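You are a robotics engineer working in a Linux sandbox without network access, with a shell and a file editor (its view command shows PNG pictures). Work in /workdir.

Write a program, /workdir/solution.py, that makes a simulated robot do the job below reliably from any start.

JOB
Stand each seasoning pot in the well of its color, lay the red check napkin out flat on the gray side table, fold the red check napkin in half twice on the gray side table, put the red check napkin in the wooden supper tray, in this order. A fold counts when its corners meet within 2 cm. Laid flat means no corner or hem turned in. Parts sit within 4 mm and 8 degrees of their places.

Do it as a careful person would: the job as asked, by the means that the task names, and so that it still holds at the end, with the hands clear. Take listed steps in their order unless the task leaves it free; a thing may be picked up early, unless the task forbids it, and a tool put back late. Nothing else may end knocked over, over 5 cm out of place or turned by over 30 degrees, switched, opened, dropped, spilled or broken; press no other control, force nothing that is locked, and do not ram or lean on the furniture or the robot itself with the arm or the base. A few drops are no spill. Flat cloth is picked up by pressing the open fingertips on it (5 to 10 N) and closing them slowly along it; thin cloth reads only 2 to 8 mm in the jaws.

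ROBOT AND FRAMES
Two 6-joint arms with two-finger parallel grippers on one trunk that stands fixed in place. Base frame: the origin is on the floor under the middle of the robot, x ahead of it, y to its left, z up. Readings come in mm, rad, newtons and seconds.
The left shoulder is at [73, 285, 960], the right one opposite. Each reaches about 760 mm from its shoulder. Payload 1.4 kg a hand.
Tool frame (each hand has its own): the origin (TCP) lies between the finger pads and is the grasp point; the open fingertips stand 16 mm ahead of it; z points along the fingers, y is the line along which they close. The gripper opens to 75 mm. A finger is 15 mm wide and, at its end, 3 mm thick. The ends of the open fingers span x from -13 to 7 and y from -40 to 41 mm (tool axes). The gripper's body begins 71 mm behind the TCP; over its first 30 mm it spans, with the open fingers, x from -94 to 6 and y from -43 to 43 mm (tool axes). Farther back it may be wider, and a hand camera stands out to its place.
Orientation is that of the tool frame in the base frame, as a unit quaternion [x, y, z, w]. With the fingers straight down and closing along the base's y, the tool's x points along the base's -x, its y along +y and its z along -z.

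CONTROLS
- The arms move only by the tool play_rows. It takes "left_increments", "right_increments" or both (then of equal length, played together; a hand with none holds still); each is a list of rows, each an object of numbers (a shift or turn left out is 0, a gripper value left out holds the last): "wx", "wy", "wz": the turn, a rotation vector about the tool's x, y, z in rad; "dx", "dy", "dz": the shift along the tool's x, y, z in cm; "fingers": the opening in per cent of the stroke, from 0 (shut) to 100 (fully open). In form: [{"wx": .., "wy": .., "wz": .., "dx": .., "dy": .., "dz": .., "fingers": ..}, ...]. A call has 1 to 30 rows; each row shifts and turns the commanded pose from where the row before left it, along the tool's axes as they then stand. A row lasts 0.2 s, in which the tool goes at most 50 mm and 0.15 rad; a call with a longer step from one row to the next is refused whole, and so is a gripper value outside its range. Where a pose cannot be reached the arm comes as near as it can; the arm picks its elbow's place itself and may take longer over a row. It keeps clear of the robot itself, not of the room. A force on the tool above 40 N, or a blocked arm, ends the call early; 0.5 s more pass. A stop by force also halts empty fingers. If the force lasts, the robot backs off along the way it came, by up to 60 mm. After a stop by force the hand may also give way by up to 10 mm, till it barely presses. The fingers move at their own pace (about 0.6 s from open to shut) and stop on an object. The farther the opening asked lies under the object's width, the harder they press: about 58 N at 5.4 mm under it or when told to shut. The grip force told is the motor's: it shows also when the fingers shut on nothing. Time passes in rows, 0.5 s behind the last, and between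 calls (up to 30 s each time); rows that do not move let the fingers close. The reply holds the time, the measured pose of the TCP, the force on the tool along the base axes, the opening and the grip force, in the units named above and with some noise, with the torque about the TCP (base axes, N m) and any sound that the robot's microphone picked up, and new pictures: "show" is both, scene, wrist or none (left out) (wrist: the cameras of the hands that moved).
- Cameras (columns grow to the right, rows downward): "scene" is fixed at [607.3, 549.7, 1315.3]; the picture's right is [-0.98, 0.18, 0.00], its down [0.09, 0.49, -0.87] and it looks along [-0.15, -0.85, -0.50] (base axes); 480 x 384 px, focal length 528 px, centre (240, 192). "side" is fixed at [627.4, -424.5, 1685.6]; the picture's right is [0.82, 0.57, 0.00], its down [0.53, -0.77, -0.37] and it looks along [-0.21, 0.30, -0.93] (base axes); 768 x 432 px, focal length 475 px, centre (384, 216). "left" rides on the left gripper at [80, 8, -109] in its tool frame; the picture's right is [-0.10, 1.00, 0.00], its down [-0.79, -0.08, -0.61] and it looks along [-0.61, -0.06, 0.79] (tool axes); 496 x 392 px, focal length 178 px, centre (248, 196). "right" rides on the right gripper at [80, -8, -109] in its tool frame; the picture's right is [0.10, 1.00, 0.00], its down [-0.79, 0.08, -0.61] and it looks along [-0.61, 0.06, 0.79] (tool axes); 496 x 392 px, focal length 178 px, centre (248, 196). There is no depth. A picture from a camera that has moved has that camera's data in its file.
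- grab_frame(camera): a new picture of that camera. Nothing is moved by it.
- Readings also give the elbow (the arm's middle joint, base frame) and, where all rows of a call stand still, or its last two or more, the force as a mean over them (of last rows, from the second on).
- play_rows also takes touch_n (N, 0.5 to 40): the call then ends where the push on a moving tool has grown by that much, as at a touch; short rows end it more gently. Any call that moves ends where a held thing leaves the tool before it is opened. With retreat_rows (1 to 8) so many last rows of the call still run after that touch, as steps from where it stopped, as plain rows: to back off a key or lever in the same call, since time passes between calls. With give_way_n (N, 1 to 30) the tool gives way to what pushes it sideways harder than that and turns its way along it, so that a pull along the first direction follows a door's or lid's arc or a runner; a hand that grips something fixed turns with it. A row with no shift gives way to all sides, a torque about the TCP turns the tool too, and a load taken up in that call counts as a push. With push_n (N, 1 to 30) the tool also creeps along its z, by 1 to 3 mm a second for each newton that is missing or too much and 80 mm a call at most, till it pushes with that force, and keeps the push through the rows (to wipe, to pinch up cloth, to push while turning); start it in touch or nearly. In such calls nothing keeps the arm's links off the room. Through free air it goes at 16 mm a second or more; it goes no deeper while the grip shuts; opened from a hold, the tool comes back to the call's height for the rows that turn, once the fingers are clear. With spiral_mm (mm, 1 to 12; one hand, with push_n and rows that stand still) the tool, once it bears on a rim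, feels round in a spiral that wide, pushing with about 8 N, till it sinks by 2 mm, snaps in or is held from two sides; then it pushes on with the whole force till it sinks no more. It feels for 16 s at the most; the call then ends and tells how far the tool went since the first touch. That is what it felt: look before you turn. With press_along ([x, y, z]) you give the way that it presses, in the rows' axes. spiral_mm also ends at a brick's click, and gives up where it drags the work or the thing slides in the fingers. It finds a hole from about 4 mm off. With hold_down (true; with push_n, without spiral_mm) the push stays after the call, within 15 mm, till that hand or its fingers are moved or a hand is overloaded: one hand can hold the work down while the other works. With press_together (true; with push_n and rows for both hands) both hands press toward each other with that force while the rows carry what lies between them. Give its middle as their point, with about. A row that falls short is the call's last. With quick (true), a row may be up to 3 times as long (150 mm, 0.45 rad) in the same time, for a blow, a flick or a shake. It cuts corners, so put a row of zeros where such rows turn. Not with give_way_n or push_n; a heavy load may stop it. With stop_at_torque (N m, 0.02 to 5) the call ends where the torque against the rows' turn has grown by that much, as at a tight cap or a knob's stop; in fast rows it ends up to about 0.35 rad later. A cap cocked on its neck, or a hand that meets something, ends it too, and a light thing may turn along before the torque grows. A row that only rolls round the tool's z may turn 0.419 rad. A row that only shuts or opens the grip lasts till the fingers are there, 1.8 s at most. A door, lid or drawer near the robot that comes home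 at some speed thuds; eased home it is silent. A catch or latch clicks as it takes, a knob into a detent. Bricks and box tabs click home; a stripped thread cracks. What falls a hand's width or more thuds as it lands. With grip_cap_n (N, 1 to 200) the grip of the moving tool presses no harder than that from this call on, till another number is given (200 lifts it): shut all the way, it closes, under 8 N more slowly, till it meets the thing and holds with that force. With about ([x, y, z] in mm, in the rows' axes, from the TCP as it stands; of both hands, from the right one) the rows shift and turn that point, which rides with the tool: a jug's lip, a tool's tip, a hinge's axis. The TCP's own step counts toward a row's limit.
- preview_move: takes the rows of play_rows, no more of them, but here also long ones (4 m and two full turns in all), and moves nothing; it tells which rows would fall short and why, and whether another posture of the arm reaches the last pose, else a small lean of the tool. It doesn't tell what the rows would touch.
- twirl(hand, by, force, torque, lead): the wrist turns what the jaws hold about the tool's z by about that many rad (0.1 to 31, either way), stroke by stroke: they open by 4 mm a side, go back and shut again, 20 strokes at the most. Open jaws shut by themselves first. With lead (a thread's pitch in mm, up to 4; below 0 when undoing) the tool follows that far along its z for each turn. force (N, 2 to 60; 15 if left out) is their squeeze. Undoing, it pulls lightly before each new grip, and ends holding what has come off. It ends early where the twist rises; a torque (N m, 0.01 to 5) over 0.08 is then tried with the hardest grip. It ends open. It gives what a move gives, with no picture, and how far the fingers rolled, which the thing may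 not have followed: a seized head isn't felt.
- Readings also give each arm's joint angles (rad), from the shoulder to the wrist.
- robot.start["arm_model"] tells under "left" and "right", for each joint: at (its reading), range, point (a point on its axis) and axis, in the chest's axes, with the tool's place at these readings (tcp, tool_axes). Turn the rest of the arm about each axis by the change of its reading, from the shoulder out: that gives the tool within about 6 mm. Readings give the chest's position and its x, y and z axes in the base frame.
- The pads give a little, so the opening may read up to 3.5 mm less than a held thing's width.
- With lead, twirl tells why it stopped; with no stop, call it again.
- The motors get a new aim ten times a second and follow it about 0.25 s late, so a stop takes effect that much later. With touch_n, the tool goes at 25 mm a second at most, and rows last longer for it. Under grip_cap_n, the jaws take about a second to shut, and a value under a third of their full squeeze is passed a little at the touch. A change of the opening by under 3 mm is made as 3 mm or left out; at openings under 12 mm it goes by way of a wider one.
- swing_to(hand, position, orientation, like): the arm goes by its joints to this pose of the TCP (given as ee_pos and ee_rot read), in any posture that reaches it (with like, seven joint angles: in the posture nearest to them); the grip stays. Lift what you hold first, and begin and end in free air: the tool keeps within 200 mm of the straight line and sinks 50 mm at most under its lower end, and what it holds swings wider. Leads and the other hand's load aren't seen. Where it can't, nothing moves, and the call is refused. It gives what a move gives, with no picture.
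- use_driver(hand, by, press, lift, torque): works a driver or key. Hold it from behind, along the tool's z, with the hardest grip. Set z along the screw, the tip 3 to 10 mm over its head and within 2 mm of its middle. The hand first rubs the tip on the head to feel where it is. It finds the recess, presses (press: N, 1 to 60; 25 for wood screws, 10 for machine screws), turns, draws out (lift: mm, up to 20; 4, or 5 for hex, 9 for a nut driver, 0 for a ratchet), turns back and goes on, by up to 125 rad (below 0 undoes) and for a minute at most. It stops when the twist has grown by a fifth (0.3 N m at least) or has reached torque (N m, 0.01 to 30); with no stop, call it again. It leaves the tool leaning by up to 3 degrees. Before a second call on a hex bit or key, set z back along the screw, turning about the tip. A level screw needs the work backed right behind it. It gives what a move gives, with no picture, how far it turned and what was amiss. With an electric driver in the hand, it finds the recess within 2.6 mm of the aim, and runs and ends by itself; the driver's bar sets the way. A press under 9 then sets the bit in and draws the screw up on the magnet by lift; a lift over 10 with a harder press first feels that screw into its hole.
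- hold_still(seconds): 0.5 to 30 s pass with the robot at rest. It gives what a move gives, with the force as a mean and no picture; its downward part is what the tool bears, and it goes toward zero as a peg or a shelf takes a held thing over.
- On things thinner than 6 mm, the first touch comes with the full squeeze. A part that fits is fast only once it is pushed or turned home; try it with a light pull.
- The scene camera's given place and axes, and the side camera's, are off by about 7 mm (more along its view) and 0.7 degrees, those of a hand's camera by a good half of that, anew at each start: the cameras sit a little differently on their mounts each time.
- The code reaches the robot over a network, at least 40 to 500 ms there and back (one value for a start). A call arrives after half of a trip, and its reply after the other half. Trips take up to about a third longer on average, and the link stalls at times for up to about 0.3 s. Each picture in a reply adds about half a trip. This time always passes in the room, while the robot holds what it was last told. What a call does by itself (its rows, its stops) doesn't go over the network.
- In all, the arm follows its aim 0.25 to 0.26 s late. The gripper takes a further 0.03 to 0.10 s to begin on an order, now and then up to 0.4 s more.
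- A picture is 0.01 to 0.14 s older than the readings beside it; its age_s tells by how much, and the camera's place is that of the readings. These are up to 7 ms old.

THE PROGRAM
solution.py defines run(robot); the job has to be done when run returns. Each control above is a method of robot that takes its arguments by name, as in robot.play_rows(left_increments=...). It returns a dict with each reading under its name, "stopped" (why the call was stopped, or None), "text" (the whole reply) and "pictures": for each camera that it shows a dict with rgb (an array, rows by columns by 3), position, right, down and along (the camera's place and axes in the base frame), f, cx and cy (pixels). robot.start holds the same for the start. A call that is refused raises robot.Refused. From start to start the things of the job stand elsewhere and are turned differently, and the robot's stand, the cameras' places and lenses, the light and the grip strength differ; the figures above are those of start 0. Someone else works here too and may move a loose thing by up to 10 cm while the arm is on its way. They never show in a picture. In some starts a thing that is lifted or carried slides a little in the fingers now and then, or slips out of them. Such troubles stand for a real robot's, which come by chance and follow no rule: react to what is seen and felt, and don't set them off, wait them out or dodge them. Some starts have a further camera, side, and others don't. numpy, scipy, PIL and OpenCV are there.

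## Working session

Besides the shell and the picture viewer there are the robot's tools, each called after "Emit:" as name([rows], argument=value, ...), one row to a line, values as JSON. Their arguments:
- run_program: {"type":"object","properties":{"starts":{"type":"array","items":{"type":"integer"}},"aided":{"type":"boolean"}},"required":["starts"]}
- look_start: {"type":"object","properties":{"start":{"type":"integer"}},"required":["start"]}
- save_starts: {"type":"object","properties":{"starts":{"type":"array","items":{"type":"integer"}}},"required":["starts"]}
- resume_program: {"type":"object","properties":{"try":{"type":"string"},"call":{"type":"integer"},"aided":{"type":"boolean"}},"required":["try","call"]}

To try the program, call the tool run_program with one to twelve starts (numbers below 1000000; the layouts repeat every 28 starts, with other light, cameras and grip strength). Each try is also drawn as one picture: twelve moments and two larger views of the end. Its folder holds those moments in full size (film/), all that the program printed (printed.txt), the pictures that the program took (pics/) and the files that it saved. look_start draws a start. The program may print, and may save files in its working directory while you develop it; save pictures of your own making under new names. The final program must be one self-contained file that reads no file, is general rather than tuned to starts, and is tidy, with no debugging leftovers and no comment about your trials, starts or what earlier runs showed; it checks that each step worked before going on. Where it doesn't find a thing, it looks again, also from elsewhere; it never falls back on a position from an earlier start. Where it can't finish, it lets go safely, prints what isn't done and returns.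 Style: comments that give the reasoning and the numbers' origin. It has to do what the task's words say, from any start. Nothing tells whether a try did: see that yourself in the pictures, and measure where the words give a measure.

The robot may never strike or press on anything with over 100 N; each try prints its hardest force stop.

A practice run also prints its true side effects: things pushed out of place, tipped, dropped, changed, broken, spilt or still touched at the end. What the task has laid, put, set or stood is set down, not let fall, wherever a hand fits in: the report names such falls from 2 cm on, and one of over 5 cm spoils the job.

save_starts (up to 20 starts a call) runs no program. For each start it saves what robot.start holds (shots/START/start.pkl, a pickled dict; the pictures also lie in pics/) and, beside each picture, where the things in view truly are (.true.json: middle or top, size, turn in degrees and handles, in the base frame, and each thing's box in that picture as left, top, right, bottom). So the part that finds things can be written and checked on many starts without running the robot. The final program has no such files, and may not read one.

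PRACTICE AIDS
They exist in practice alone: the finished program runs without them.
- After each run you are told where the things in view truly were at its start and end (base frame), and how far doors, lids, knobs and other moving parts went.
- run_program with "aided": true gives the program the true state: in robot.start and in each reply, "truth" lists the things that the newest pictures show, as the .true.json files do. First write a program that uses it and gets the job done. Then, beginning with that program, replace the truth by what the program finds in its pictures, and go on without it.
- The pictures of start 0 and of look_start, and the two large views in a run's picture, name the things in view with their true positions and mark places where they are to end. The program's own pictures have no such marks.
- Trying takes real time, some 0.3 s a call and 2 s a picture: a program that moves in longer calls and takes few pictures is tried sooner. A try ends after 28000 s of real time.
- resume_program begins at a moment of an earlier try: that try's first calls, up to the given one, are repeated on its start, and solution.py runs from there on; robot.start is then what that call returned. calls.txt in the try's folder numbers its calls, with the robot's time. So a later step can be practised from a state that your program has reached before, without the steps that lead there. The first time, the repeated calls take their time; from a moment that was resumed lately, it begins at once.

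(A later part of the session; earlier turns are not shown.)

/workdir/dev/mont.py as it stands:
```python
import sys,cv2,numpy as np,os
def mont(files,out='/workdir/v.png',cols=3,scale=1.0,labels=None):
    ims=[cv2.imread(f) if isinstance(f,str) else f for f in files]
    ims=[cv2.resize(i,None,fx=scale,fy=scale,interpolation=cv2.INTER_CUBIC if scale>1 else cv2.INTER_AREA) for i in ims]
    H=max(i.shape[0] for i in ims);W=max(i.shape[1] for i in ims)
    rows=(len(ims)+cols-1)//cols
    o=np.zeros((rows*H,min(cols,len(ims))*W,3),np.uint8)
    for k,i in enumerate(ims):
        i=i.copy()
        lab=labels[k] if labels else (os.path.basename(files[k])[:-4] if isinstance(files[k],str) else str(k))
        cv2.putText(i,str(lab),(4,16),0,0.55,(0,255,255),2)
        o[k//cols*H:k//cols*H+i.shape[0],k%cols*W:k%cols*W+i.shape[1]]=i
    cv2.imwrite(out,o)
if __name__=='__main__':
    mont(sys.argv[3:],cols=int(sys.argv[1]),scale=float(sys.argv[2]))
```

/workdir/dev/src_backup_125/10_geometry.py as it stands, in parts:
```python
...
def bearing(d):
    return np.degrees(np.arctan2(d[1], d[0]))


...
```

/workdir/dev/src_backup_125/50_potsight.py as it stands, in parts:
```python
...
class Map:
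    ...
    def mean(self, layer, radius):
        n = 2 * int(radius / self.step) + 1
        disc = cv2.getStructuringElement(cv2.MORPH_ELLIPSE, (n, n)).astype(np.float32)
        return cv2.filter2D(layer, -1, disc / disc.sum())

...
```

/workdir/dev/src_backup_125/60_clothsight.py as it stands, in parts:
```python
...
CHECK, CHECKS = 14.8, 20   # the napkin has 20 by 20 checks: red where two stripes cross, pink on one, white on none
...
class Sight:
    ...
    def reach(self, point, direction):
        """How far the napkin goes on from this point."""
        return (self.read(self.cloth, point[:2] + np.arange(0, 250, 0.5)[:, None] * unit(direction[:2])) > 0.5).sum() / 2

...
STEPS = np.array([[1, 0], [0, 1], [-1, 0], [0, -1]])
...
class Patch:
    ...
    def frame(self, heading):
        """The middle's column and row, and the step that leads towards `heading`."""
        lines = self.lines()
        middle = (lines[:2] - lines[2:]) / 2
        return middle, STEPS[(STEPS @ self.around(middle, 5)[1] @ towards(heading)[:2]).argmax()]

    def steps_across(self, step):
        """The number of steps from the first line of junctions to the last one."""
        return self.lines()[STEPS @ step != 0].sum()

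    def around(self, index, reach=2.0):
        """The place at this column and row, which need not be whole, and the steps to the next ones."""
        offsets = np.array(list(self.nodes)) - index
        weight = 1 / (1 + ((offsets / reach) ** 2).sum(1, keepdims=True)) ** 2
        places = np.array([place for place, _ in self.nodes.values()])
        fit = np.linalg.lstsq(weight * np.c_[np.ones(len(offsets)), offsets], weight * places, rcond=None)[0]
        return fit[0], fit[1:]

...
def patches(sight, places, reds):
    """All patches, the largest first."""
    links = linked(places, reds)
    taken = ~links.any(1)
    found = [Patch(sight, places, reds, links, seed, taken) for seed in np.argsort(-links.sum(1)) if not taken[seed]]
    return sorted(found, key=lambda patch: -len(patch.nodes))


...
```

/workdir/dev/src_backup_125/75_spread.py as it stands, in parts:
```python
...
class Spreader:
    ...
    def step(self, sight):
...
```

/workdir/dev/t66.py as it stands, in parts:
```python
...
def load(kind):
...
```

```bash
cd /workdir; cat src/60_clothsight.py; sed -n 278,300p src/75_spread.py; grep -n "JOINT_MIN\|JOINT_MAX" src/*; cat dev/devtools.py; cat dev/ed.py
```

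```text
# ---------------------------------------------------------- seeing the napkin
CHECK, CHECKS = 14.8, 20   # the napkin has 20 by 20 checks: red where two stripes cross, pink on one, white on none


def disc(pixels):
    return cv2.getStructuringElement(cv2.MORPH_ELLIPSE, (pixels, pixels))


class Sight:
    """A level region seen from above, each point in the view that looks down on it most steeply."""

    def __init__(self, views, low, high, z):
        # The two hands' views disagree by some mm, so only those of the last hand are joined.
        planes = [Map(view, low, high, z, 1.5) for view in views if view.name == views[-1].name]
        self.plane, self.xy = planes[0], planes[0].xy
        merit = np.array([cv2.erode(plane.seen, disc(5)) / (1 + (plane.lean(self.xy) ** 2).sum(2)) for plane in planes])
        best = merit.argmax(0)[None, ..., None]
        self.rgb = np.take_along_axis(np.array([plane.rgb for plane in planes]), best, 0)[0]
        self.seen = (merit.max(0) > 0).astype(np.float32)
        u, v = chroma(cv2.GaussianBlur(self.rgb, (0, 0), 0.7))
        # Red has u near 1.3, and pink a third of that; both less in a glaring light. Wood is yellower.
        tinted = (u > 0.22) & (v < 0.28) & (self.seen > 0)
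        red = np.percentile(u[tinted], 80) if tinted.any() else 1.3
        tinted = (u > np.clip(0.19 * red, 0.13, 0.22)) & (v < 0.28) & (self.seen > 0)
        closed = cv2.morphologyEx(np.pad(tinted, 20).astype(np.uint8), cv2.MORPH_CLOSE, disc(19))[20:-20, 20:-20]
        self.reddish = cv2.morphologyEx(closed, cv2.MORPH_OPEN, disc(5))
        count, labels, stats, _ = cv2.connectedComponentsWithStats(self.reddish)
        self.cloth = (labels == 1 + stats[1:, 4].argmax() if count > 1 else labels > 0).astype(np.float32)
        self.points = self.xy[self.cloth > 0]
        self.share = len(self.points) * (1.5 / CHECK / CHECKS) ** 2   # of the open napkin's area
        # The number of stripes at each point.
        red = np.percentile(u[self.cloth > 0], 88) if self.share else 1.3
        self.stripes = (np.interp(u / red, [0.06, 0.33, 0.9], [0, 1, 2]) * tinted.any() * (v < 0.35) * self.seen).astype(np.float32)
        places, reds = junctions(self)
        self.patches, self.checked = patches(self, places, reds), len(places) > 20   # a heap has 50 junctions; reddish wood has up to 5
        # Raised cloth is displaced differently in each view, which breaks the checks where two of them meet.
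        self.parts = [Sight([view], low, high, z) for view in views if len(views) > 1]

    def read(self, layer, xy):
        return self.plane.read(layer, np.asarray(xy)[..., :2])

    def reach(self, point, direction):
        """How far the napkin goes on from this point."""
        return (self.read(self.cloth, point[:2] + np.arange(0, 250, 0.5)[:, None] * unit(direction[:2])) > 0.5).sum() / 2

    def shift_in(self, view, point, guess=np.zeros(3), most=13):
        """How far the cloth round `point` lies from here in another view, and how badly the two match.
        The pattern repeats after two checks, so only at a corner can it be sought more than one check from the `guess`."""
        near = Sight([view], point + guess - 60, point + guess + 60, self.plane.z)
        weight = near.seen * np.exp(-0.5 * ((near.xy - (point + guess)[:2]) ** 2).sum(2) / 25 ** 2)
        shifts = guess[:2] + np.mgrid[-most:most + 1, -most:most + 1].reshape(2, -1).T
        misfit = np.array([(weight * (near.stripes - self.read(self.stripes, near.xy - shift)) ** 2).sum()
                           for shift in shifts]) / (weight.sum() + 1e-6)
        return at(shifts[misfit < misfit.min() + 0.01].mean(0), 0), misfit.min()

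    def outline(self, point, along, out):
        """Points of the napkin's outline from `point` on, 5 mm apart, until it turns off by 35 degrees."""
        offsets = [0.0] * 5
        for s in range(5, 300, 5):
            across = offsets[-1] + np.arange(-12, 13)
            inside = self.read(self.cloth, point + s * along + across[:, None] * out) > 0.5
            offset = across[0] + inside.sum()
            if not inside[:3].all() or inside[-3:].any() or abs(offset - offsets[-5]) > 17:
                break
            offsets.append(offset)
        return point + 5 * np.arange(len(offsets) - 4)[:, None] * along + np.array(offsets[4:])[:, None] * out


def align(views, low, high, z):
    """Shift each view so that flat cloth in it goes on from the view before it. A step of 5 mm would break the checks."""
    for before, view in zip(views, views[1:]):
        a, b = Sight([before], low, high, z), Sight([view], low, high, z)
        shared = a.xy[a.cloth * b.cloth > 0]
        if len(shared) > 3000:
            seam = shared[np.argsort(abs(np.linalg.norm(a.plane.lean(shared), axis=1) - np.linalg.norm(b.plane.lean(shared), axis=1)))[:1500]]
            shift, misfit = a.shift_in(view, at(seam.mean(0), z))
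            LOG('   align', shift[:2], round(misfit, 2))
            if misfit < 0.1:
                view.camera = (view.camera[0] - shift,) + view.camera[1:]


def junctions(sight):
    """Places where a red, a white and two pink checks meet, and the direction to the red one."""
    step = sight.plane.step
    grid = np.mgrid[-7:8, -7:8].transpose(1, 2, 0) * step
    window = (np.linalg.norm(grid, axis=2) < 10.6).astype(np.float32)
    window /= window.sum()
    level = sight.stripes - 1
    angles = np.arange(0, 360, 10)
    misfit = []
    for angle in angles:
        pattern = np.tanh(grid @ rot_z(np.radians(angle - 45))[:2, :2] / 2.5).mean(2).astype(np.float32)
        misfit.append((window * pattern ** 2).sum() - 2 * cv2.filter2D(level, -1, window * pattern))
    misfit = np.array(misfit) + cv2.filter2D(level ** 2, -1, window)
    least = misfit.min(0)
    i, j = np.nonzero((least < 0.14) & (least == cv2.erode(least, disc(11))))
    # Places and directions between the samples come from weighted means round each minimum.
    weight = np.exp(-misfit / 0.03).astype(np.float32)
    sums = [cv2.blur(layer, (5, 5))[i, j] for layer in
            (weight.sum(0), weight.sum(0)[..., None] * sight.xy, np.tensordot(weight, circle(36), (0, 0)))]
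    places, reds = sums[1] / sums[0][:, None], unit(sums[2])
    # At a hem the table passes for a white check, but not for a pink one.
    across = 8 * reds[:, ::-1] * [-1, 1]
    true = np.minimum(sight.read(sight.stripes, places + across), sight.read(sight.stripes, places - across)) > 0.45
    return places[true], reds[true]


STEPS = np.array([[1, 0], [0, 1], [-1, 0], [0, -1]])


def linked(places, reds):
    """Which junctions are neighbours. Only the sides of whole checks count, so that a link
    does not jump from one layer of cloth to another that happens to lie alike."""
    way = places[None] - places[:, None]
    along = unit(way)
    slant = (along * reds[:, None]).sum(2)
    mirrored = reds[:, None] - 2 * slant[..., None] * along   # a neighbour's red check is the mirror image
    links = ((abs(np.linalg.norm(way, axis=2) - CHECK) < 4.5) & (abs(abs(slant) - 0.69) < 0.23)
             & ((mirrored * reds[None]).sum(2) > 0.9))
    links = (links & links.T).astype(np.float32)
    diagonal = (links @ links == 2) & ~np.eye(len(places), dtype=bool)
    return (links > 0) & (diagonal.astype(np.float32) @ links > 0)


class Patch:
    """A piece of the napkin whose checks can be followed without a break. `nodes` holds, for each
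    junction's column and row, its place and the directions of rising columns and rows there.
    `hems` holds, for each of the STEPS, the junctions in the last line before a hem."""

    def __init__(self, sight, places, reds, links, seed, taken):
        self.nodes = {}
        queue = [((0, 0), seed)]
        for index, k in queue:
            if index not in self.nodes and not taken[k]:
                axes = rot_z(np.radians(bearing(reds[k]) - bearing((-1.0) ** np.array(index))))[:2, :2].T
                self.nodes[index], taken[k] = (places[k], axes), True
                queue += [(tuple(index + STEPS[(STEPS @ axes @ (places[j] - places[k])).argmax()]), j)
                          for j in np.flatnonzero(links[k])]
        self.hems = []
        for out in STEPS:
            last = [index for index in self.nodes if tuple(index + out) not in self.nodes
                    and abs(self.hem_depth(sight, index, out) - CHECK) < 4.5]
            lines = [out @ index for index in last]
            self.hems.append([index for index in last if out @ index == max(lines, key=lines.count)])

    def lines(self):
        """For each of the STEPS, how many of them lead to the last line of junctions."""
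        return np.array([out @ hem[0] if hem else max(out @ index for index in self.nodes)
                         for out, hem in zip(STEPS, self.hems)])

    def frame(self, heading):
        """The middle's column and row, and the step that leads towards `heading`."""
        lines = self.lines()
        middle = (lines[:2] - lines[2:]) / 2
        return middle, STEPS[(STEPS @ self.around(middle, 5)[1] @ towards(heading)[:2]).argmax()]

    def steps_across(self, step):
        """The number of steps from the first line of junctions to the last one."""
        return self.lines()[STEPS @ step != 0].sum()

    def around(self, index, reach=2.0):
        """The place at this column and row, which need not be whole, and the steps to the next ones."""
        offsets = np.array(list(self.nodes)) - index
        weight = 1 / (1 + ((offsets / reach) ** 2).sum(1, keepdims=True)) ** 2
        places = np.array([place for place, _ in self.nodes.values()])
        fit = np.linalg.lstsq(weight * np.c_[np.ones(len(offsets)), offsets], weight * places, rcond=None)[0]
        return fit[0], fit[1:]

    def shows(self, sight, index, out):
        """Whether there is cloth at this column and row, unlike the table farther `out`. Of all checks the pink
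        ones differ least from the table, by 0.22, and the table differs from itself by up to 0.12."""
        point, steps = self.around(index)
        grid = np.mgrid[-1:2:2, -1:2:2].reshape(2, -1).T * 0.75
        here, beyond = (np.log(1 + sight.read(sight.rgb, p + grid).mean(0)) for p in (point, point + 18 * unit(out @ steps)))
        return np.linalg.norm(here - beyond) > 0.16

    def hem_depth(self, sight, index, out):
        """How far beyond a junction, in the grid's direction `out`, the checks end on the bare table; or 0."""
        place, axes = self.nodes[index]
        red = (-1.0) ** np.array(index)   # towards the stripes
        along = (red * (out == 0)) @ axes
        depths = np.arange(3, 28.0)
        lines = place + depths[:, None, None] * (out @ axes) + CHECK / 2 * np.array([[-1], [0.7], [1], [1.3]]) * along
        stripes = sight.read(sight.stripes, lines)
        plain, striped, level = stripes[:, 0], stripes[:, 1:].mean(1), 1 + (red @ out > 0)
        if (sight.read(sight.seen, lines).min() < 0.9 or max(striped[-7:].mean(), plain[-7:].mean()) > 0.25
                or abs(striped[:7].mean() - level) > 0.5 or abs(plain[:7].mean() - level + 1) > 0.45):
            return 0
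        return depths[3] + (striped[3:] > 0.4 * striped[2:7].mean()).sum() - 0.5


def patches(sight, places, reds):
    """All patches, the largest first."""
    links = linked(places, reds)
    taken = ~links.any(1)
    found = [Patch(sight, places, reds, links, seed, taken) for seed in np.argsort(-links.sum(1)) if not taken[seed]]
    return sorted(found, key=lambda patch: -len(patch.nodes))


def lies_flat(sight):
    """All checks have to show, the outermost ones too: a corner or hem that is turned in leaves bare table there.
    A single one away from the corners may be lost in a shadow."""
    patch = sight.patches[0] if sight.patches else None
    if not patch or len(patch.nodes) < 345 or any(patch.steps_across(step) != CHECKS - 2 for step in STEPS[:2]):
        return False
    middle, half = patch.frame(0)[0], (CHECKS - 1) / 2
    missing = [s for out, along in zip(STEPS, np.roll(STEPS, 1, 0)) for s in np.linspace(-half, half, CHECKS)
               if not patch.shows(sight, middle + half * out + s * along, out)]
    return len(missing) < 2 and all(abs(s) < half - 1 for s in missing)


def count_folds(sight):
    """How often the napkin is folded in half, as its upper layer and its area tell; None if it lies in any other way.
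    There is room for two lines of junctions to be lost in a crease or over the table's edge."""
    if not sight.patches:
        return None
    patch = sight.patches[0]
    sides = sorted(patch.steps_across(step) + 2 for step in STEPS[:2])
    for folds, due in enumerate(([20, 20], [10, 20], [10, 10])):
        if (abs(np.subtract(sides, due)).max() <= 2 and len(patch.nodes) > 0.78 * np.prod(np.subtract(sides, 1))
                and 0.87 < sight.share * 2 ** folds < 1.1 + 0.1 * folds):
            return folds
    return None


def side_facing(sight, heading):
    """The direction of the upper layer's side that faces about towards `heading`."""
    middle, step = sight.patches[0].frame(heading)
    return unit(at(step @ sight.patches[0].around(middle, 3)[1], 0))

    def options(self, sight):
        """Merit, middle and move for the best holds, the best first. When those have not helped, chance gets a say."""
        rig, count = self.rig, len(sight.patches[0].nodes) if sight.patches else 0
        if not self.slides:
            self.whim = 0 if count > self.most + 10 or not self.most else min(self.whim + 15, 70)
        self.most = max(self.most, count, 1)
        moves = [(hold.merit, hold, Spreading(rig, hold, sight)) for hold in heap_holds(rig, sight, 42 + 6 * min(len(self.missed), 2))]
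        if count_folds(sight) and rig.dice.random() < 0.6:
            peeling = Peeling(rig, sight)
            moves.append((peeling.hold.merit, peeling.hold, peeling))
        for hem in hems(sight):
            hold = hem.hold()
            # Hands take the napkin's sides only at full stretch and twisted.
            moves.append((hem.merit - 100 * ramp(hem.out[0], 0.5, 0.1), hold, Spreading(rig, hold, sight)))
            # A heap that is slid to the table's edge may topple over it.
            if hem.spans(INSET + hem.hidden).sum() > 110 and hem.out[0] < 0.45 and self.slides < 3 and sight.share > 0.7:
                moves.append((hem.merit + 20 + 70 * hem.complete, hold, Scooping(rig, hem)))
        # Several views may show the same hem, which shall not get several chances.
        luck = (not self.slides) * self.whim * rig.dice.normal(0, [1, 1, 0])
        options = [(merit + luck @ hold.out + rig.dice.normal(0, self.whim / 5), hold.middle, move) for merit, hold, move in moves
                   if all(np.linalg.norm(hold.middle - other) > 18 for other in self.missed)]
        return sorted(options, key=lambda option: -option[0])[:30]
src/10_geometry.py:24:JOINT_MIN = np.array([-2.58, -1.535, 0.45, -1.535, 0.035, -2.059])   # 0.45: elbow nearly straight
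src/10_geometry.py:25:JOINT_MAX = np.array([2.58, 2.059, 3.054, 1.535, 3.106, 2.059])
src/40_rig.py:53:        return -1.0 if q is None else min((q - JOINT_MIN).min(), (JOINT_MAX - q).min())
src/70_clothmoves.py:50:            slack = np.minimum(q - JOINT_MIN, JOINT_MAX - q).min(1)


# ---- development only
import pickle, time, os, json
np.set_printoptions(precision=1, suppress=True, linewidth=170)
T0 = time.time()
def save_cal(rig): pickle.dump((rig.cal.state, rig.cal.cov, rig.fixed), open('cal.pkl', 'wb'))
import re
START = int(re.search(r'start(\d+)', os.getcwd()).group(1))
CAL_RUN = None
def dev_rig(robot):
    if robot.start['t'] == 0:
        rig = Rig(robot); rig.calibrate(); save_cal(rig)
        pickle.dump((rig.cal.state, rig.cal.cov, rig.fixed), open(f'/workdir/cache/{START}.pkl', 'wb'))
        return rig
    state, cov, fixed = pickle.load(open(f'/workdir/runs/{CAL_RUN}_start{START}/cal.pkl' if CAL_RUN else f'/workdir/cache/{START}.pkl', 'rb'))
    robot.start['pictures'] = {n: None for n in fixed}
    rig = Rig(robot); rig.cal.state, rig.cal.cov = state, cov; rig.room = rig.cal.tray.copy()
    rig.pots = {c: well_top(rig, c) for c in COLOURS}
    return rig
_look = Rig.look
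_n = [0]
def _dev_look(self, name):
    g = self.robot.grab_frame(camera=name)
    view = View(name, g['pictures'][name], self.reading)
    self.cal.pose_view(view)
    if name in SIDE: view.hide_hand(view.tool, view.opening)
    _n[0] += 1; LAST_TRUTH[0] = g.get('truth')
    os.makedirs('views', exist_ok=True)
    pickle.dump(dict(name=name, picture=g['pictures'][name], reading={k: v for k, v in self.reading.items() if k not in ('pictures', 'truth', 'arm_model')}, camera=view.camera, tool=getattr(view, 'tool', None),
                     tools={h: self.tool(h) for h in SIDE}, truth=g.get('truth'), tray=self.cal.tray.copy()), open(f'views/{_n[0]:03d}_{name}.pkl', 'wb'))
    return view
Rig.look = _dev_look
_logf = open('log.txt', 'a')
def LOG(*a): print(*a, file=_logf, flush=True)
def ANGLES(R):
    d = R @ [0, 1, 0]; return int(round(np.degrees(np.arctan2(-d[0], d[1])))), int(round(np.degrees(np.arccos(-R[2, 2]))))
def DEBUG_HOVER(rig, colour, hover, foot):
    v = rig.look('right'); T = {t['name']: t for t in LAST_TRUTH[0] or [] if 'centre' in t}
    if colour + ' seasoning pot' in T and 'wooden supper tray' in T:
        W = np.array(T['wooden supper tray']['centre'][:2]) + WELLS[COLOURS.index(colour), :2]; P = T[colour + ' seasoning pot']
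        p, R = rig.tool('right')
        LOG('hover', colour, 'true off', np.array(P['centre']) - at(W, 797.5), 'tilt', P['tilt'], 'tray', rig.cal.tray[:2] - T['wooden supper tray']['centre'][:2])
LAST_TRUTH = [None]
_play = Rig.play
def _dev_play(self, rows, **o):
    r = _play(self, rows, **o)
    if r: LOG('   STOP', list(rows), r[:90], self.reading['t'])
    if re.search('short|reach|itself|other', self.reading['text']): LOG('   TEXT', [l[:200] for l in self.reading['text'].split('\n') if re.search('short|reach|itself|other', l)])
    snd = [l for l in self.reading['text'].split('\n') if 'sound' in l or 'heard' in l or 'thud' in l]
    if snd: LOG('   SOUND', snd, self.reading['t'])
    return r
Rig.play = _dev_play
class Ed:
    def __init__(s, f): s.f = '/workdir/src/' + f; s.s = open(s.f).read()
    def sub(s, a, b, all=False):
        assert a in s.s, a
        s.s = s.s.replace(a, b) if all else s.s.replace(a, b, 1); s.save(); return s
    def cut(s, a, b, new=''):
        i = s.s.index(a); j = s.s.index(b, i) if b else len(s.s); s.s = s.s[:i] + new + s.s[j:]; s.save(); return s
    def save(s): open(s.f, 'w').write(s.s)
```

```bash
cd /workdir; cat src/10_geometry.py; grep -n "def read_joints" -A22 src/30_calib.py; cat dev/t105.py; cat dev/t94.py; cat dev/t81.py
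```

```text
import re

import cv2
import numpy as np
from scipy.spatial.transform import Rotation

# ---------------------------------------------------------------- dimensions
# All lengths are in mm. The sizes of the things were measured once, in pictures of them.
TABLE_Z = 740.0
TRAY_HALF = np.array([144.0, 114.0])   # outside; the wells are at the -x end
TRAY_RIM_Z, TRAY_FLOOR_Z, RING_Z = 764.0, 745.0, 762.0
BAY, BAY_HALF = np.array([27.0, 0, TRAY_FLOOR_Z]), np.array([109.0, 106.0])   # the compartment beside the wells
RING_RADIUS = 24.5
WELLS = np.array([[-111.2, (k - 1.5) * 54.33, RING_Z] for k in range(4)])
POT_RADIUS, POT_HEIGHT = 17.0, 57.0
# The tray stands in a corner of the room. In its frame: the wall behind it (x), the wall to its
# right (y), and the front, right side and top of boxes round other people's things and their leaning
# card on the table's left.
WALLS = (164.0, -170.0)
NEIGHBOURS = ((-250, 513, 750), (-45, 522, 810), (-135, 598, 830), (-135, 690, 905), (50, 535, 1100))

# The arms, from robot.start["arm_model"]; its third joint is fixed and is left out.
SIDE = {"left": 1, "right": -1}
JOINT_MIN = np.array([-2.58, -1.535, 0.45, -1.535, 0.035, -2.059])   # 0.45: elbow nearly straight
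JOINT_MAX = np.array([2.58, 2.059, 3.054, 1.535, 3.106, 2.059])
UPPER_ARM, FOREARM, WRIST_LINK = 264.0, np.array([245.0, 0, 60]), 74.0
WRIST_TO_TCP = np.array([-44.0, 0, -166.3])
DOWN = np.diag([-1.0, 1, -1])          # fingers straight down, closing along y
UP = np.array([0.0, 0, 1])
OTHER = {"left": "right", "right": "left"}
TRUNK_X, TRUNK_Z = 150.0, 1030.0       # a hand behind and below these meets the robot's trunk


class Trouble(Exception):
    """A step cannot be done as planned."""


# ------------------------------------------------------------------ geometry
def rot(v):
    return cv2.Rodrigues(np.asarray(v, float))[0]


def rotvec(R):
    return Rotation.from_matrix(R).as_rotvec()


def rot_x(a):
    return rot([a, 0, 0])


def rot_y(a):
    return rot([0, a, 0])


def rot_z(a):
    return rot([0, 0, a])


def unit(v):
    v = np.asarray(v, float)
    return v / (np.linalg.norm(v, axis=-1, keepdims=True) + 1e-9)


def ramp(x, zero, one):
    return np.clip((x - zero) / (one - zero), 0, 1)


def at(xy, z):
    return np.array([xy[0], xy[1], z], float)


def wrap(degrees):
    return (degrees + 180) % 360 - 180


def towards(degrees):
    return np.array([np.cos(np.radians(degrees)), np.sin(np.radians(degrees)), 0])


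def bearing(d):
    return np.degrees(np.arctan2(d[1], d[0]))


def aim(heading, lean=0.0):
    """Tool orientation with a level closing line: the fingers lean from straight down
    towards `heading` (both in degrees), and the camera is on the side they lean away from."""
    return rot_z(np.radians(heading)) @ rot_y(-np.radians(lean)) @ DOWN


def arm_base(hand):
    return np.array([60.0, 300.0 * SIDE[hand], 960.0])


def outward(hand, point):
    return unit(at(point - arm_base(hand), 0))


def forward(hand, q):
    """TCP position and orientation, and the places of shoulder, elbow and the two wrist joints."""
    s = -SIDE[hand]
    R = rot_z(s * q[0])
    joints = [arm_base(hand) + 20 * R[:, 0]]
    for turn, link in ((q[1], UPPER_ARM * UP), (q[2] - np.pi / 2, FOREARM),
                       (q[3] - np.pi / 2, -WRIST_LINK * UP)):
        R = R @ rot_y(turn)
        joints.append(joints[-1] + R @ link)
    R = R @ rot_x(-s * (q[4] - np.pi / 2)) @ rot_z(-s * q[5])
    return joints[-1] + R @ WRIST_TO_TCP, R @ DOWN, np.array(joints)


def posture(hand, p, R):
    """Joint angles of the elbow-up posture, which are NaN where the arm is too short, and the
    places of the elbow and the two wrist joints. Here and below, poses may be stacked."""
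    s = -SIDE[hand]
    M = R @ DOWN
    palm = p - M @ WRIST_TO_TCP
    x, y, z = np.moveaxis(palm - arm_base(hand), -1, 0)
    out = unit(np.stack([x, y, 0 * x], -1))
    along, across = (np.einsum("...i,...ij->j...", axis, M) for axis in (out, np.cross(UP, out)))
    pitch = np.arctan2(along[2], M[..., 2, 2])
    r, z = np.hypot(x, y) - 20 + WRIST_LINK * np.sin(pitch), z + WRIST_LINK * np.cos(pitch)
    a, b, c = UPPER_ARM, np.linalg.norm(FOREARM), np.hypot(r, z)
    shoulder = np.arctan2(r, z) - np.arccos(np.clip((a * a + c * c - b * b) / (2 * a * c), -1, 1))
    elbow = np.arccos(np.clip((c * c - a * a - b * b) / (2 * a * b), -1, 1)) + np.arctan2(FOREARM[2], FOREARM[0])
    q = np.stack([s * np.arctan2(y, x), shoulder, elbow, pitch - shoulder - elbow + np.pi,
                  np.pi / 2 + s * np.arcsin(np.clip(across[2], -1, 1)), -s * np.arctan2(across[0], across[1])], -1)

    def link(length, angle):
        return length * (np.sin(angle)[..., None] * out + np.cos(angle)[..., None] * UP)

    places = arm_base(hand) + 20 * out + link(UPPER_ARM, shoulder), palm + link(WRIST_LINK, pitch), palm
    return np.where(((50 < c) & (c < a + b))[..., None], q, np.nan), places


def inverse(hand, p, R):
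    q = posture(hand, p, R)[0]
    return None if np.isnan(q[0]) else q


HOME_JOINTS = inverse("right", np.array([290.0, -285, 980]), DOWN)


def between(a, b, t):
    """The pose at fraction t of the straight way from pose a to pose b."""
    return a[0] + t * (b[0] - a[0]), a[1] @ rot(t * rotvec(a[1].T @ b[1]))


def finger_hull(sign, opening):
    """Corners of one wedge-shaped finger in the tool frame."""
    half = opening / 2
    return np.array([[7, half, 16], [7, half + 3, 16], [-13, half, 16], [-13, half + 3, 16],
                     [7, half, -65], [7, half + 29, -58], [-94, half, -71],
                     [-94, half + 7, -71]]) * [1, sign, 1]


HAND_BODY = np.array([[x, y, z] for x, z in ((-94, -68), (8, -68), (0, -130)) for y in (-56, 56)], float)


FINGER_POINTS = 32


def carried(pose, points):
    """Points of the tool frame in the base frame."""
    return pose[0][..., None, :] + points @ np.swapaxes(pose[1], -1, -2)


def hand_points(hand, pose, opening):
    """Points that outline the fingers (the first FINGER_POINTS their ends), the body, the camera and the wrist."""
    hulls = np.array([finger_hull(1, opening), finger_hull(-1, opening)])
    fingers = (hulls[:, :4] + np.linspace(0, 1, 9)[:, None, None, None] * (hulls[:, 4:] - hulls[:, :4])).reshape(-1, 3)
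    rail = [[-96, y, -54] for y in (-45, -15, 15, 45)]
    camera = [[x, y + 8 * SIDE[hand], z] for x, z in ((70, -85), (108, -110), (85, -150)) for y in (-25, 0, 25)]
    # A motor stands out from the wrist by 95 mm, away from the shoulder.
    palm = pose[0] - pose[1] @ DOWN @ WRIST_TO_TCP
    out = unit((palm - arm_base(hand)) * [1, 1, 0])
    motor = [palm + x * out + y * np.cross(UP, out) for x, y in ((95, -30), (95, 30), (0, -45), (0, 45))]
    return np.concatenate([carried(pose, np.vstack([fingers, HAND_BODY, rail, camera])), np.stack(motor, -2)], -2)


def arm_balls(hand, pose):
    """Balls (rows of x, y, z, radius) that enclose the fingers, the hand's body, its camera, the wrist
    and the forearm, with the margin that the robot itself keeps between its arms."""
    elbow, wrist, palm = posture(hand, *pose)[1]
    parts = np.array([[-3, 0, 0, 24], [-22, 0, -32, 44], [-66, 24, -78, 46], [-66, -24, -78, 46], [-20, 24, -85, 46],
                      [-20, -24, -85, 46], [-44, 0, -150, 58], [82, 8 * SIDE[hand], -115, 46]], float)
    motor = palm + 62 * unit((palm - arm_base(hand)) * [1, 1, 0])
    links = np.stack([motor] + [wrist + t * (elbow - wrist) for t in (0, 0.25, 0.5, 0.75, 1)], -2)
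    centres = np.concatenate([carried(pose, parts[:, :3]), links], -2)
    return np.concatenate([centres, 0 * centres[..., :1] + np.r_[parts[:, 3], [46] * 6][:, None]], -1)


def gap_between(a, b):
    """The least gap between two sets of balls; leading axes are broadcast."""
    a, b = a[..., :, None, :], b[..., None, :, :]
    return (np.linalg.norm(a[..., :3] - b[..., :3], axis=-1) - a[..., 3] - b[..., 3]).min((-1, -2))
92:    def read_joints(self, hand, pose):
93-        """The joint readings at which the hand truly has this pose, or all but, or None."""
94-        for short in range(0, 41, 4):
95-            q = inverse(hand, pose[0] - self.shift(hand, pose[1]) - short * outward(hand, pose[0]), pose[1])
96-            if q is not None:
97-                return q - self.joint_error(hand, q)
98-        return None
99-
100-    def pose_view(self, view, state=None, play=0.0):
101-        state = self.state if state is None else state
102-        x = state[self.slots[view.name]]
103-        p, R, f, centre = view.told
104-        if view.name in SIDE:
105-            view.tool = tp, tR = self.true_tool(view.name, view.joints, view.read, state, play)
106-            rp, rR = view.read
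107-            view.camera = (tp + tR @ (rR.T @ (p - rp) + x[12:15]), tR @ rot(x[9:12]) @ rR.T @ R, f, centre)
108-        else:
109-            view.camera = (p + x[3:], rot(x[:3]) @ R, f, centre)
110-
111-    def _solve(self, name, residual, noise, guess, robust=np.inf):
112-        """Gauss-Newton steps on state and joint play (both in units of their spreads, counted
113-        from the present state). Returns them, their covariance and the last residuals."""
114-        n = len(self.state)
from lib import *
import lib,__main__
for k in('Sight','Patch','Map'): setattr(__main__,k,getattr(lib,k))
D=pickle.load(open('/tmp/folds.pkl','rb'))
def width(S,step,side):
    P=S.patches[0];middle=P.frame(0)[0];n=P.steps_across(step);m=P.steps_across(side)/2
    ends=[]
    for sign in(1,-1):
        r=[]
        for s in np.arange(0,2.1,0.5):
            p,steps=P.around(middle+(m-s)*side+sign*(n/2-1)*step)
            r.append(S.reach(p,sign*step@steps))
        ends.append(max(r))
    return (n-2)*CHECK+sum(ends)
rows={1:[],2:[]}
for d in D:
    S=d['S'];c=d['c']
    if not S.patches: continue
    P=S.patches[0];G=np.linalg.norm(c[:,None]-c[None],axis=2);Gxy=np.linalg.norm(c[:,None,:2]-c[None,:,:2],axis=2)
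    m,steps=P.around(P.frame(0)[0],5)
    if d['kind']==2:
        to=c.mean(0)[:2]-m;a,b=[STEPS[k]*int(np.sign(steps[k]@to)) for k in(0,1)]
        if np.cross(a@steps,b@steps)<0: a,b=b,a
        ax=[unit(v@steps) for v in(a,b)]
        r=[width(S,a,b),width(S,b,a),np.ptp(c[:,:2]@ax[0]),np.ptp(c[:,:2]@ax[1]),np.ptp(c[:,2]),G.max(),S.share*100,len(P.nodes)]
        print(d['tag'].ljust(14),np.round(r).astype(int))
        if not d['bay']: rows[2].append(r)
    else:
        L=STEPS[0] if P.steps_across(STEPS[0])>13 else STEPS[1];w=L[::-1]
        if (w@steps)@(c.mean(0)[:2]-m)<0: w=-w
        for e in(1,-1):
            k=np.argsort(-(c[:,:2]@(e*L@steps)))[:2];dd=(c[k[0]]-c[k[1]])
            rows[1].append([width(S,w,e*L),width(S,L,w),abs(dd[:2]@unit(w@steps)),abs(dd[:2]@unit(L@steps)),abs(dd[2]),np.linalg.norm(dd)])
        print(d['tag'].ljust(14),*[np.round(r).astype(int) for r in rows[1][-2:]]) if d['tag']>'124_158' else 0
for k in(1,2):
    R=np.array(rows[k]);R=R[R[:,5]<50]
    for i in(0,1): print(k,i,np.corrcoef(R[:,i],R[:,2+i])[0,1].round(2),np.polyfit(R[:,i],R[:,2+i],1),np.polyfit(R[:,2+i],R[:,i],1),np.corrcoef(R[:,i],R[:,5])[0,1].round(2))
from lib import *
import lib
class P(Folding):
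    def __init__(s): pass
for s in (152,156,157,158,154,146,137,108,6,25):
    try: rig=fake_rig(s)
    except Exception as e: print(s,e);continue
    out=[]
    for w,y in ((252,313),(252,335),(104,340),(104,380)):
        sc=Scooping.__new__(Scooping);sc.rig=rig;sc.piece=P();x=max(TABLE_FRONT - OVERHANG, NEAREST_EDGE - rig.room[0])
        k=sc.plan_scoop({h:place(rig.room,[x,y+g*w/2,CLOTH_Z]) for h,g in SIDE.items()})
        out.append(k and (round(k.cost),k.tilt,[ANGLES(R) for p,R in k.way[-1].values()]))
    print(s,rig.room[:2].round(),str(out).replace(' ',''))
from sights import *
import lib,time
lib.DEBUG_STATE=lib.DEBUG_JUDGED=lib.DEBUG_GAP=lambda *a:0
lib.LOG=lambda *a: print(*a) if a[0].startswith(('OP','   tilt','   align','   far','   errors','   combed')) else 0
for w in sys.argv[1:]:
  r,op,f=w.split(':')
  for tag,S,nn in list(surveys([r],op+'$'))[:1]:
    rig=kin_rig(int(r.split('start')[1]),S); print('==',tag,nn['lies_open'],rig.room[:2].round());t=time.time()
    N=Napkin(rig); N.folds=eval(f); N.crease=-50; N.steps=4
    lib.survey_cloth=lambda rig:S
    try: N.step()
    except Trouble as e: print('TROUBLE',e)
    print(round(time.time()-t,1),'s')
```

```bash
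cd /workdir/dev; cat cloth3.py | head -60; cat > t106.py <<'E'
from lib import *
import lib,__main__
for k in('Sight','Patch','Map'): setattr(__main__,k,getattr(lib,k))
D=pickle.load(open('/tmp/folds.pkl','rb'))
def width(S,step,side):
    P=S.patches[0];middle=P.frame(0)[0];n=P.steps_across(step);m=P.steps_across(side)/2
    ends=[]
    for sign in(1,-1):
        r=[]
        for s in np.arange(0,2.1,0.5):
            p,steps=P.around(middle+(m-s)*side+sign*(n/2-1)*step)
            r.append(S.reach(p,sign*step@steps))
        ends.append(max(r))
    return (n-2)*CHECK+sum(ends)
out=[]
for d in D:
    S=d['S'];c=d['c']
    if not S.patches or d['kind']!=1: continue
    P=S.patches[0];G=np.sort(np.linalg.norm(c[:,None]-c[None],axis=2)[np.triu_indices(4,1)])
    m,steps=P.around(P.frame(0)[0],5)
    L=STEPS[0] if P.steps_across(STEPS[0])>13 else STEPS[1];w=L[::-1]
    if (w@steps)@(c.mean(0)[:2]-m)<0: w=-w
    out.append((round(G[1]),d['tag'],len(P.nodes),int(P.steps_across(w)),int(P.steps_across(L)),round(width(S,w,L)),round(width(S,w,-L)),round(width(S,L,w)),round(S.share*100),round(bearing(w@steps))))
for o in sorted(out): print(*o)
E
python3 t106.py
```

```text
def W(rig, x, y, z): return place(rig.room, [x, y, z])
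def NAP(rig, tag=''):
    t = {t['name']: t for t in LAST_TRUTH[0] or [] if 'centre' in t}.get('red check napkin')
    if t is None: LOG('   NAP', tag, None); return
    c = np.array(t['own_corners'], float); rig.corners = c; rig.open = t.get('lies_open') or 0
    LOG('NAP', tag, 'view', _n[0], (c - at(rig.room, 0)).round().astype(int).tolist(), t.get('lies_open'), t.get('top_z'), 'sides', np.linalg.norm(c - np.roll(c, 1, 0), axis=1).round().astype(int).tolist(), 't', rig.reading['t'], 'real', round(time.time() - T0), 'call', _calls[0])
    return c
def DEBUG_LOOK(rig, tag):
    rig.look('scene'); NAP(rig, tag)
_calls = [0]
def dev_start(robot):
    rig = dev_rig(robot)
    if robot.start['t'] == 0:
        try: seat_pots(rig, COLOURS)
        except Trouble as e: print('POTS', e)
        rig.park('right')
        pickle.dump((rig.cal.state, rig.cal.cov, rig.fixed), open(f'/workdir/cache/{START}.pkl', 'wb'))
    rig.handled = None; rig.grip({'right': 75}, grip_cap_n=200)
    LOG('CLOTH'); return rig

def CORN(rig, tag):
    c = NAP(rig, tag)
    if c is None: return 'none'
    D = np.linalg.norm(c[:, None] - c[None], axis=2); d = np.sort(D[np.triu_indices(4, 1)])
    return d.round().astype(int).tolist()
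def FLAT(rig):
    c = rig.corners
    return rig.open > 0.95 and np.linalg.norm(c - np.roll(c, 1, 0), axis=1).min() > 281
def NEXT(specs):
    f = '/workdir/cache/counter'; k = int(open(f).read()); open(f, 'w').write(str(k + 1)); LOG('SPEC', k); return specs[k % len(specs)]
def TRUE(rig, hand='scene'):
    g = rig.robot.grab_frame(camera=hand)
    return np.array([t for t in g['truth'] if t['name'] == 'red check napkin'][0]['own_corners'], float)
def edge_pinch(rig, hand, edge, inw, R, d, newtons):
    opening = d + 14
    p = edge + (d - opening / 2) * inw
    rig.travel(hand, tip_pose(p + 50 * UP, R), opening=opening)
    touch(rig, hand, p, R, opening, newtons)
    s = np.sign(R[:, 1] @ inw); n = 4
    press_cloth(rig, hand, [{"fingers": f / .75, 'dy': s * opening / n / 20} for f in np.linspace(opening, 0, n + 1)[1:]], newtons)
    p = at(tip(rig, hand), CLOTH_Z); rig.move({hand: [tip_pose(p + 8 * UP, R)]}, step=10)
    LOG('   edge', hand, rig.opening(hand), p - edge); rig.look(hand)
    return p
7 119_131 op21 165 8 18 152 144 305 48 -4
7 125_173 op12 177 8 18 143 147 296 48 93
8 125_173 op11 182 8 18 151 149 299 48 -4
9 124_153 op12 171 8 18 148 148 294 48 92
9 124_153 op8 167 8 18 146 146 293 48 90
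9 124_161 op8 171 8 18 148 147 304 48 88
9 125_169 op8 171 8 18 153 154 300 51 -1
9 125_169 op9 171 8 18 154 152 300 51 87
9 125_170 op13 170 8 18 145 151 294 48 -2
9 125_170 op14 167 8 18 145 150 297 48 90
10 124_161 op7 171 8 18 148 150 299 48 -3
11 119_125 op28 171 8 18 152 151 306 51 85
11 119_128 op6 171 8 18 151 149 298 49 1
12 119_128 op7 171 8 18 150 149 295 49 90
12 124_154 op11 174 8 18 147 145 293 47 -1
12 124_154 op12 172 8 18 147 144 305 47 91
12 124_159 op19 169 8 18 152 150 296 49 -1
13 119_125 op27 171 8 18 151 150 303 50 -5
13 119_127 op7 151 8 18 138 146 297 46 88
13 119_129 op5 189 9 18 147 151 298 48 87
13 124_153 op7 169 8 18 148 147 295 48 0
13 124_159 op20 169 8 18 149 151 298 49 89
14 119_129 op4 171 9 18 150 153 300 48 -1
14 119_131 op22 174 8 18 150 149 300 48 90
14 125_175 op7 181 8 18 146 146 298 47 -3
15 119_133 op11 163 8 18 143 144 299 47 88
15 124_153 op17 137 7 18 154 138 297 46 -2
15 125_164 op12 173 8 18 145 154 303 49 -3
15 125_175 op8 179 8 18 147 146 307 48 90
16 119_133 op10 163 8 18 146 143 298 47 -5
16 125_164 op13 175 8 18 149 153 308 51 89
16 125_166 op13 171 8 18 148 144 306 48 91
16 125_172 op6 175 8 18 152 149 296 49 89
17 119_126 op18 162 8 18 147 149 302 47 -8
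17 119_127 op6 162 8 18 149 140 298 47 -1
17 125_166 op12 171 8 18 147 151 304 49 -1
17 125_172 op5 175 8 18 151 153 299 49 -3
19 124_157 op10 169 8 18 137 149 297 48 -1
19 124_157 op11 171 8 18 149 148 296 48 89
19 125_167 op7 170 8 18 155 144 302 48 -2
20 124_156 op6 170 8 18 144 152 302 48 -4
20 124_162 op8 90 4 18 144 139 297 45 -2
20 124_162 op9 96 5 18 143 141 298 46 0
20 125_175 op19 170 8 18 148 153 300 49 -4
21 124_156 op7 169 8 18 149 149 309 49 91
21 125_172 op17 174 8 18 152 147 297 48 0
21 125_172 op18 175 8 18 148 152 304 49 92
21 125_175 op20 173 8 18 146 149 301 48 91
22 125_167 op19 174 8 18 148 152 306 48 96
23 124_158 op20 169 8 18 151 148 305 48 -5
23 124_158 op21 169 8 18 148 149 303 48 89
23 124_162 op12 152 7 18 164 160 302 54 -174
23 125_167 op17 174 8 18 148 152 306 48 97
24 124_153 op18 136 8 18 163 147 286 48 90
24 125_167 op21 174 8 18 148 152 307 48 94
25 125_167 op14 171 8 18 141 154 297 47 -2
26 119_130 op4 170 8 18 152 151 296 48 -2
26 119_130 op5 170 8 18 152 152 303 49 91
26 125_167 op25 174 8 18 148 153 307 48 93
27 123_143 op14 170 8 18 148 149 293 48 -2
27 123_143 op15 173 8 18 149 145 306 48 85
27 123_148 op13 162 8 18 157 152 309 50 91
28 123_148 op12 168 8 18 156 156 311 51 -4
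33 124_155 op14 138 7 18 170 157 316 51 -175
41 124_162 op13 142 7 18 165 147 320 55 -180
44 123_146 op13 161 8 18 174 145 311 51 1
59 125_169 op15 135 8 14 152 149 301 49 89
60 125_169 op13 140 8 16 152 152 298 50 89
```

```bash
cd /workdir; cat src/55_pots.py
```

```text
# -------------------------------------------------------------- seating pots
POT_HAND = "right"   # the tray and all places where pots stand are within its reach
GRIP_DEPTH = 6.0     # of the TCP under the cap's dome: the fingertips stay above the tray's rim
CARRY_Z = 817.0      # of a carried pot's foot: over the other pots (802) and the heaped napkin


def well_top(rig, colour):
    """Where the cap of a seated pot is."""
    return place(rig.cal.tray, at(WELLS[COLOURS.index(colour)], TRAY_FLOOR_Z + CAP_HEIGHT))


def survey_pots(rig, colours, height):
    """Look over the whole free table for these pots."""
    spots = ((-200, -50, -15), (-190, 90, 0), (-180, 230, 15), (-150, 370, 35), (-30, 340, 30), (-40, 210, 15))
    poses = [rig.vantage(POT_HAND, place(rig.room, [x, y, TABLE_Z + CAP_HEIGHT]), height, heading, 5)
             for x, y, heading in spots]
    rig.grip({POT_HAND: 75})
    views = [rig.look_from(POT_HAND, pose) for pose in poses[::-1] if pose]
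    for colour in colours:
        rig.pots.pop(colour, None)
    rig.pots.update(find_pots(views, rig.cal.tray, colours))


def plan_pot(rig, colour):
    """How to hold a pot: a merit and the hand's orientations at the pot and at its well. Both have
    the same lean, so that the pot stays upright. Upright fingers are the most exact, but beside
    the wall only a hand that leans towards it has room. None if there is no room at all."""
    plans = []
    for lean in range(0, 49, 8):
        ends = []
        for top, opening, enough in ((rig.pots[colour], 52, 18), (well_top(rig, colour), 44, 9)):
            options = [(-99, 0)]
            for heading in range(-120, 121, 15):
                poses = [(top + (z - GRIP_DEPTH) * UP, aim(heading, lean)) for z in (0, 25, 77)]
                if min(rig.slack(POT_HAND, pose) for pose in poses[::2]) > 0.1:
                    gap = min(rig.clearance(POT_HAND, pose, opening, colour) for pose in poses)
                    options.append((min(gap, enough) - abs(heading) / 90, heading))
            ends.append(max(options))
        if min(ends)[0] > 2:
            plans.append((ends[0][0] + ends[1][0] - lean / 16, aim(ends[0][1], lean), aim(ends[1][1], lean)))
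    return max(plans, key=lambda plan: plan[0], default=None)


def holds_pot(rig):
    return 28 < rig.opening(POT_HAND) < 38   # a pot reads 33


def pick_pot(rig, colour, R):
    """Take the pot by its cap and lift it. Returns where its foot is in the tool frame, or None."""
    top = rig.pots[colour]
    rig.travel(POT_HAND, (top + (77 - GRIP_DEPTH) * UP, R), opening=52)
    # Look from close by: that is more exact, and the pot may have been moved meanwhile.
    fits = []
    for height in (71, 45):
        rig.go({POT_HAND: [(top + height * UP, R)]})
        fits.append(fit_cap(rig.look(POT_HAND), colour, top))
        top = top if fits[-1] is None else fits[-1]
    if all(fit is None for fit in fits):
        rig.rise([POT_HAND], 40)
        return None
    rig.pots[colour] = top
    rig.go({POT_HAND: [(top + 30 * UP, R)]})
    rig.settle(POT_HAND, (top + 30 * UP, R), 1.5)
    if not rig.move({POT_HAND: [(rig.goal(POT_HAND)[0] - (30 + GRIP_DEPTH) * UP, R)]}, step=12):
        rig.grip({POT_HAND: 0}, grip_cap_n=35)
    if not holds_pot(rig):
        rig.grip({POT_HAND: 52})
        rig.rise([POT_HAND], 77, step=20)
        return None
    p, R = rig.tool(POT_HAND)
    foot = R.T @ (at(top, TABLE_Z) - p) * [1, 0, 1]   # the closing fingers have centred it
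    del rig.pots[colour]
    rig.move({POT_HAND: [(rig.goal(POT_HAND)[0] + (CARRY_Z - TABLE_Z) * UP, R)]}, step=15)
    return foot


def look_at_tray(rig, hand):
    """Fit the tray in a new picture of this hand. It is light and may have slid, and leaving
    it some freedom also takes up what the hand strays in just this posture."""
    view = rig.look(hand)
    if holds_pot(rig):
        view.hide(view.tool[0] + np.array([[x, y, z] for x in (-22, 22) for y in (-22, 22) for z in (-50, 15)]))
    rig.cal.loosen_tray(3)
    if not rig.cal.see_tray(view):
        LOG('   tray not fitted', getattr(view, 'stats', None))
        rig.cal.loosen_tray(20)
        rig.cal.see_tray(view, rough=True)
    return view


def let_pot_go(rig):
    """Open just enough to clear the neighbours, and rise."""
    rig.grip({POT_HAND: 44})
    rig.rise([POT_HAND], 75, step=15)


def put_pot(rig, colour, R, foot, origin):
    """Carry the held pot to its well and seat it. If it won't go in, stand it where it was."""
    def pose(z):
        return at(well_top(rig, colour), z) - R @ foot, R

    def foot_z():
        p, R = rig.tool(POT_HAND)
        return (p + R @ foot)[2]

    def sink(mm):
        rig.move({POT_HAND: [(rig.goal(POT_HAND)[0] - mm * UP, R)]}, step=5)
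        LOG('   foot', round(foot_z(), 1), rig.reading['right_ft_force'])

    try:
        rig.travel(POT_HAND, pose(CARRY_Z), step=25)
    except Trouble:
        if not holds_pot(rig):
            return False
        raise
    for feel_round in (False, True):
        look_at_tray(rig, POT_HAND)
        if not holds_pot(rig) or rig.move({POT_HAND: [pose(RING_Z + 7)]}, step=12):
            break
        rig.settle(POT_HAND, pose(RING_Z + 7))
        DEBUG_HOVER(rig, colour, pose(RING_Z + 7), foot)
        # The arm gives by about 1 mm for each newton, so a pot that meets the ring bears lightly.
        sink(15)
        if foot_z() < RING_Z - 2.5:
            sink(foot_z() - TRAY_FLOOR_Z)
        elif feel_round:
            rig.press(POT_HAND, [{}] * 6, 6, spiral_mm=7)
        if holds_pot(rig) and foot_z() < RING_Z - 7:   # the well is 17 deep
            let_pot_go(rig)
            return True
        rig.rise([POT_HAND], CARRY_Z - foot_z(), step=15)
    if holds_pot(rig):
        rig.travel(POT_HAND, (origin[0] + (CARRY_Z - TABLE_Z) * UP, origin[1]), step=25)
        rig.move({POT_HAND: [(origin[0] + 20 * UP, origin[1])]}, step=12)
        rig.press(POT_HAND, [{}] * 12, 4)
        let_pot_go(rig)
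    return False


def unseated_pots(rig):
    """The colours whose cap does not show over its well, seen from two sides if need be."""
    missing = list(COLOURS)
    for heading in (0, -25):
        pose = rig.vantage(POT_HAND, place(rig.cal.tray, [WELLS[0, 0], 0, 800]), 910, heading, 0)
        if missing and pose:
            rig.travel(POT_HAND, pose, opening=75)
            view = look_at_tray(rig, POT_HAND)
            fits = {colour: fit_cap(view, colour, well_top(rig, colour)) for colour in missing}
            LOG('check', {c: None if f is None else (f - well_top(rig, c))[:2].round(1).tolist() for c, f in fits.items()})
            missing = [colour for colour, fit in fits.items()
                       if fit is None or np.linalg.norm(fit - well_top(rig, colour)) > 5]
    return missing


def seat_pots(rig, todo):
    """Seat the pots of these colours, and any others that turn out not to be in their wells."""
    todo, lost = list(todo), True
    for attempt in range(12):
        if not todo:
            todo = unseated_pots(rig)
            if not todo:
                rig.handled = None
                rig.grip({POT_HAND: 75}, grip_cap_n=200)
                return rig.park(POT_HAND)
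            lost = True
        if lost:
            survey_pots(rig, todo, 930 - 20 * (attempt % 3))
            LOG('survey', {c: p[:2].round().tolist() for c, p in rig.pots.items() if c in todo})
        plans = [(plan_pot(rig, colour), colour) for colour in todo if colour in rig.pots]
        # The pot with most room goes first, which makes room for the others.
        plans = sorted((plan for plan in plans if plan[0]), key=lambda plan: -plan[0][0])
        lost = True
        if plans:
            (_, R_pot, R_well), colour = plans[0]
            rig.handled = colour
            LOG('plan', colour, [ANGLES(R) for R in (R_pot, R_well)])
            foot = pick_pot(rig, colour, R_pot)
            origin = (rig.goal(POT_HAND)[0] - (CARRY_Z - TABLE_Z) * UP, R_pot)
            if foot is not None and put_pot(rig, colour, R_well, foot, origin):
                todo.remove(colour)
                rig.pots[colour], lost = well_top(rig, colour), False
            LOG('done', colour, foot is not None, not lost, rig.reading['t'])
    raise Trouble("not seated: the " + ", ".join(todo) + " pot")
```

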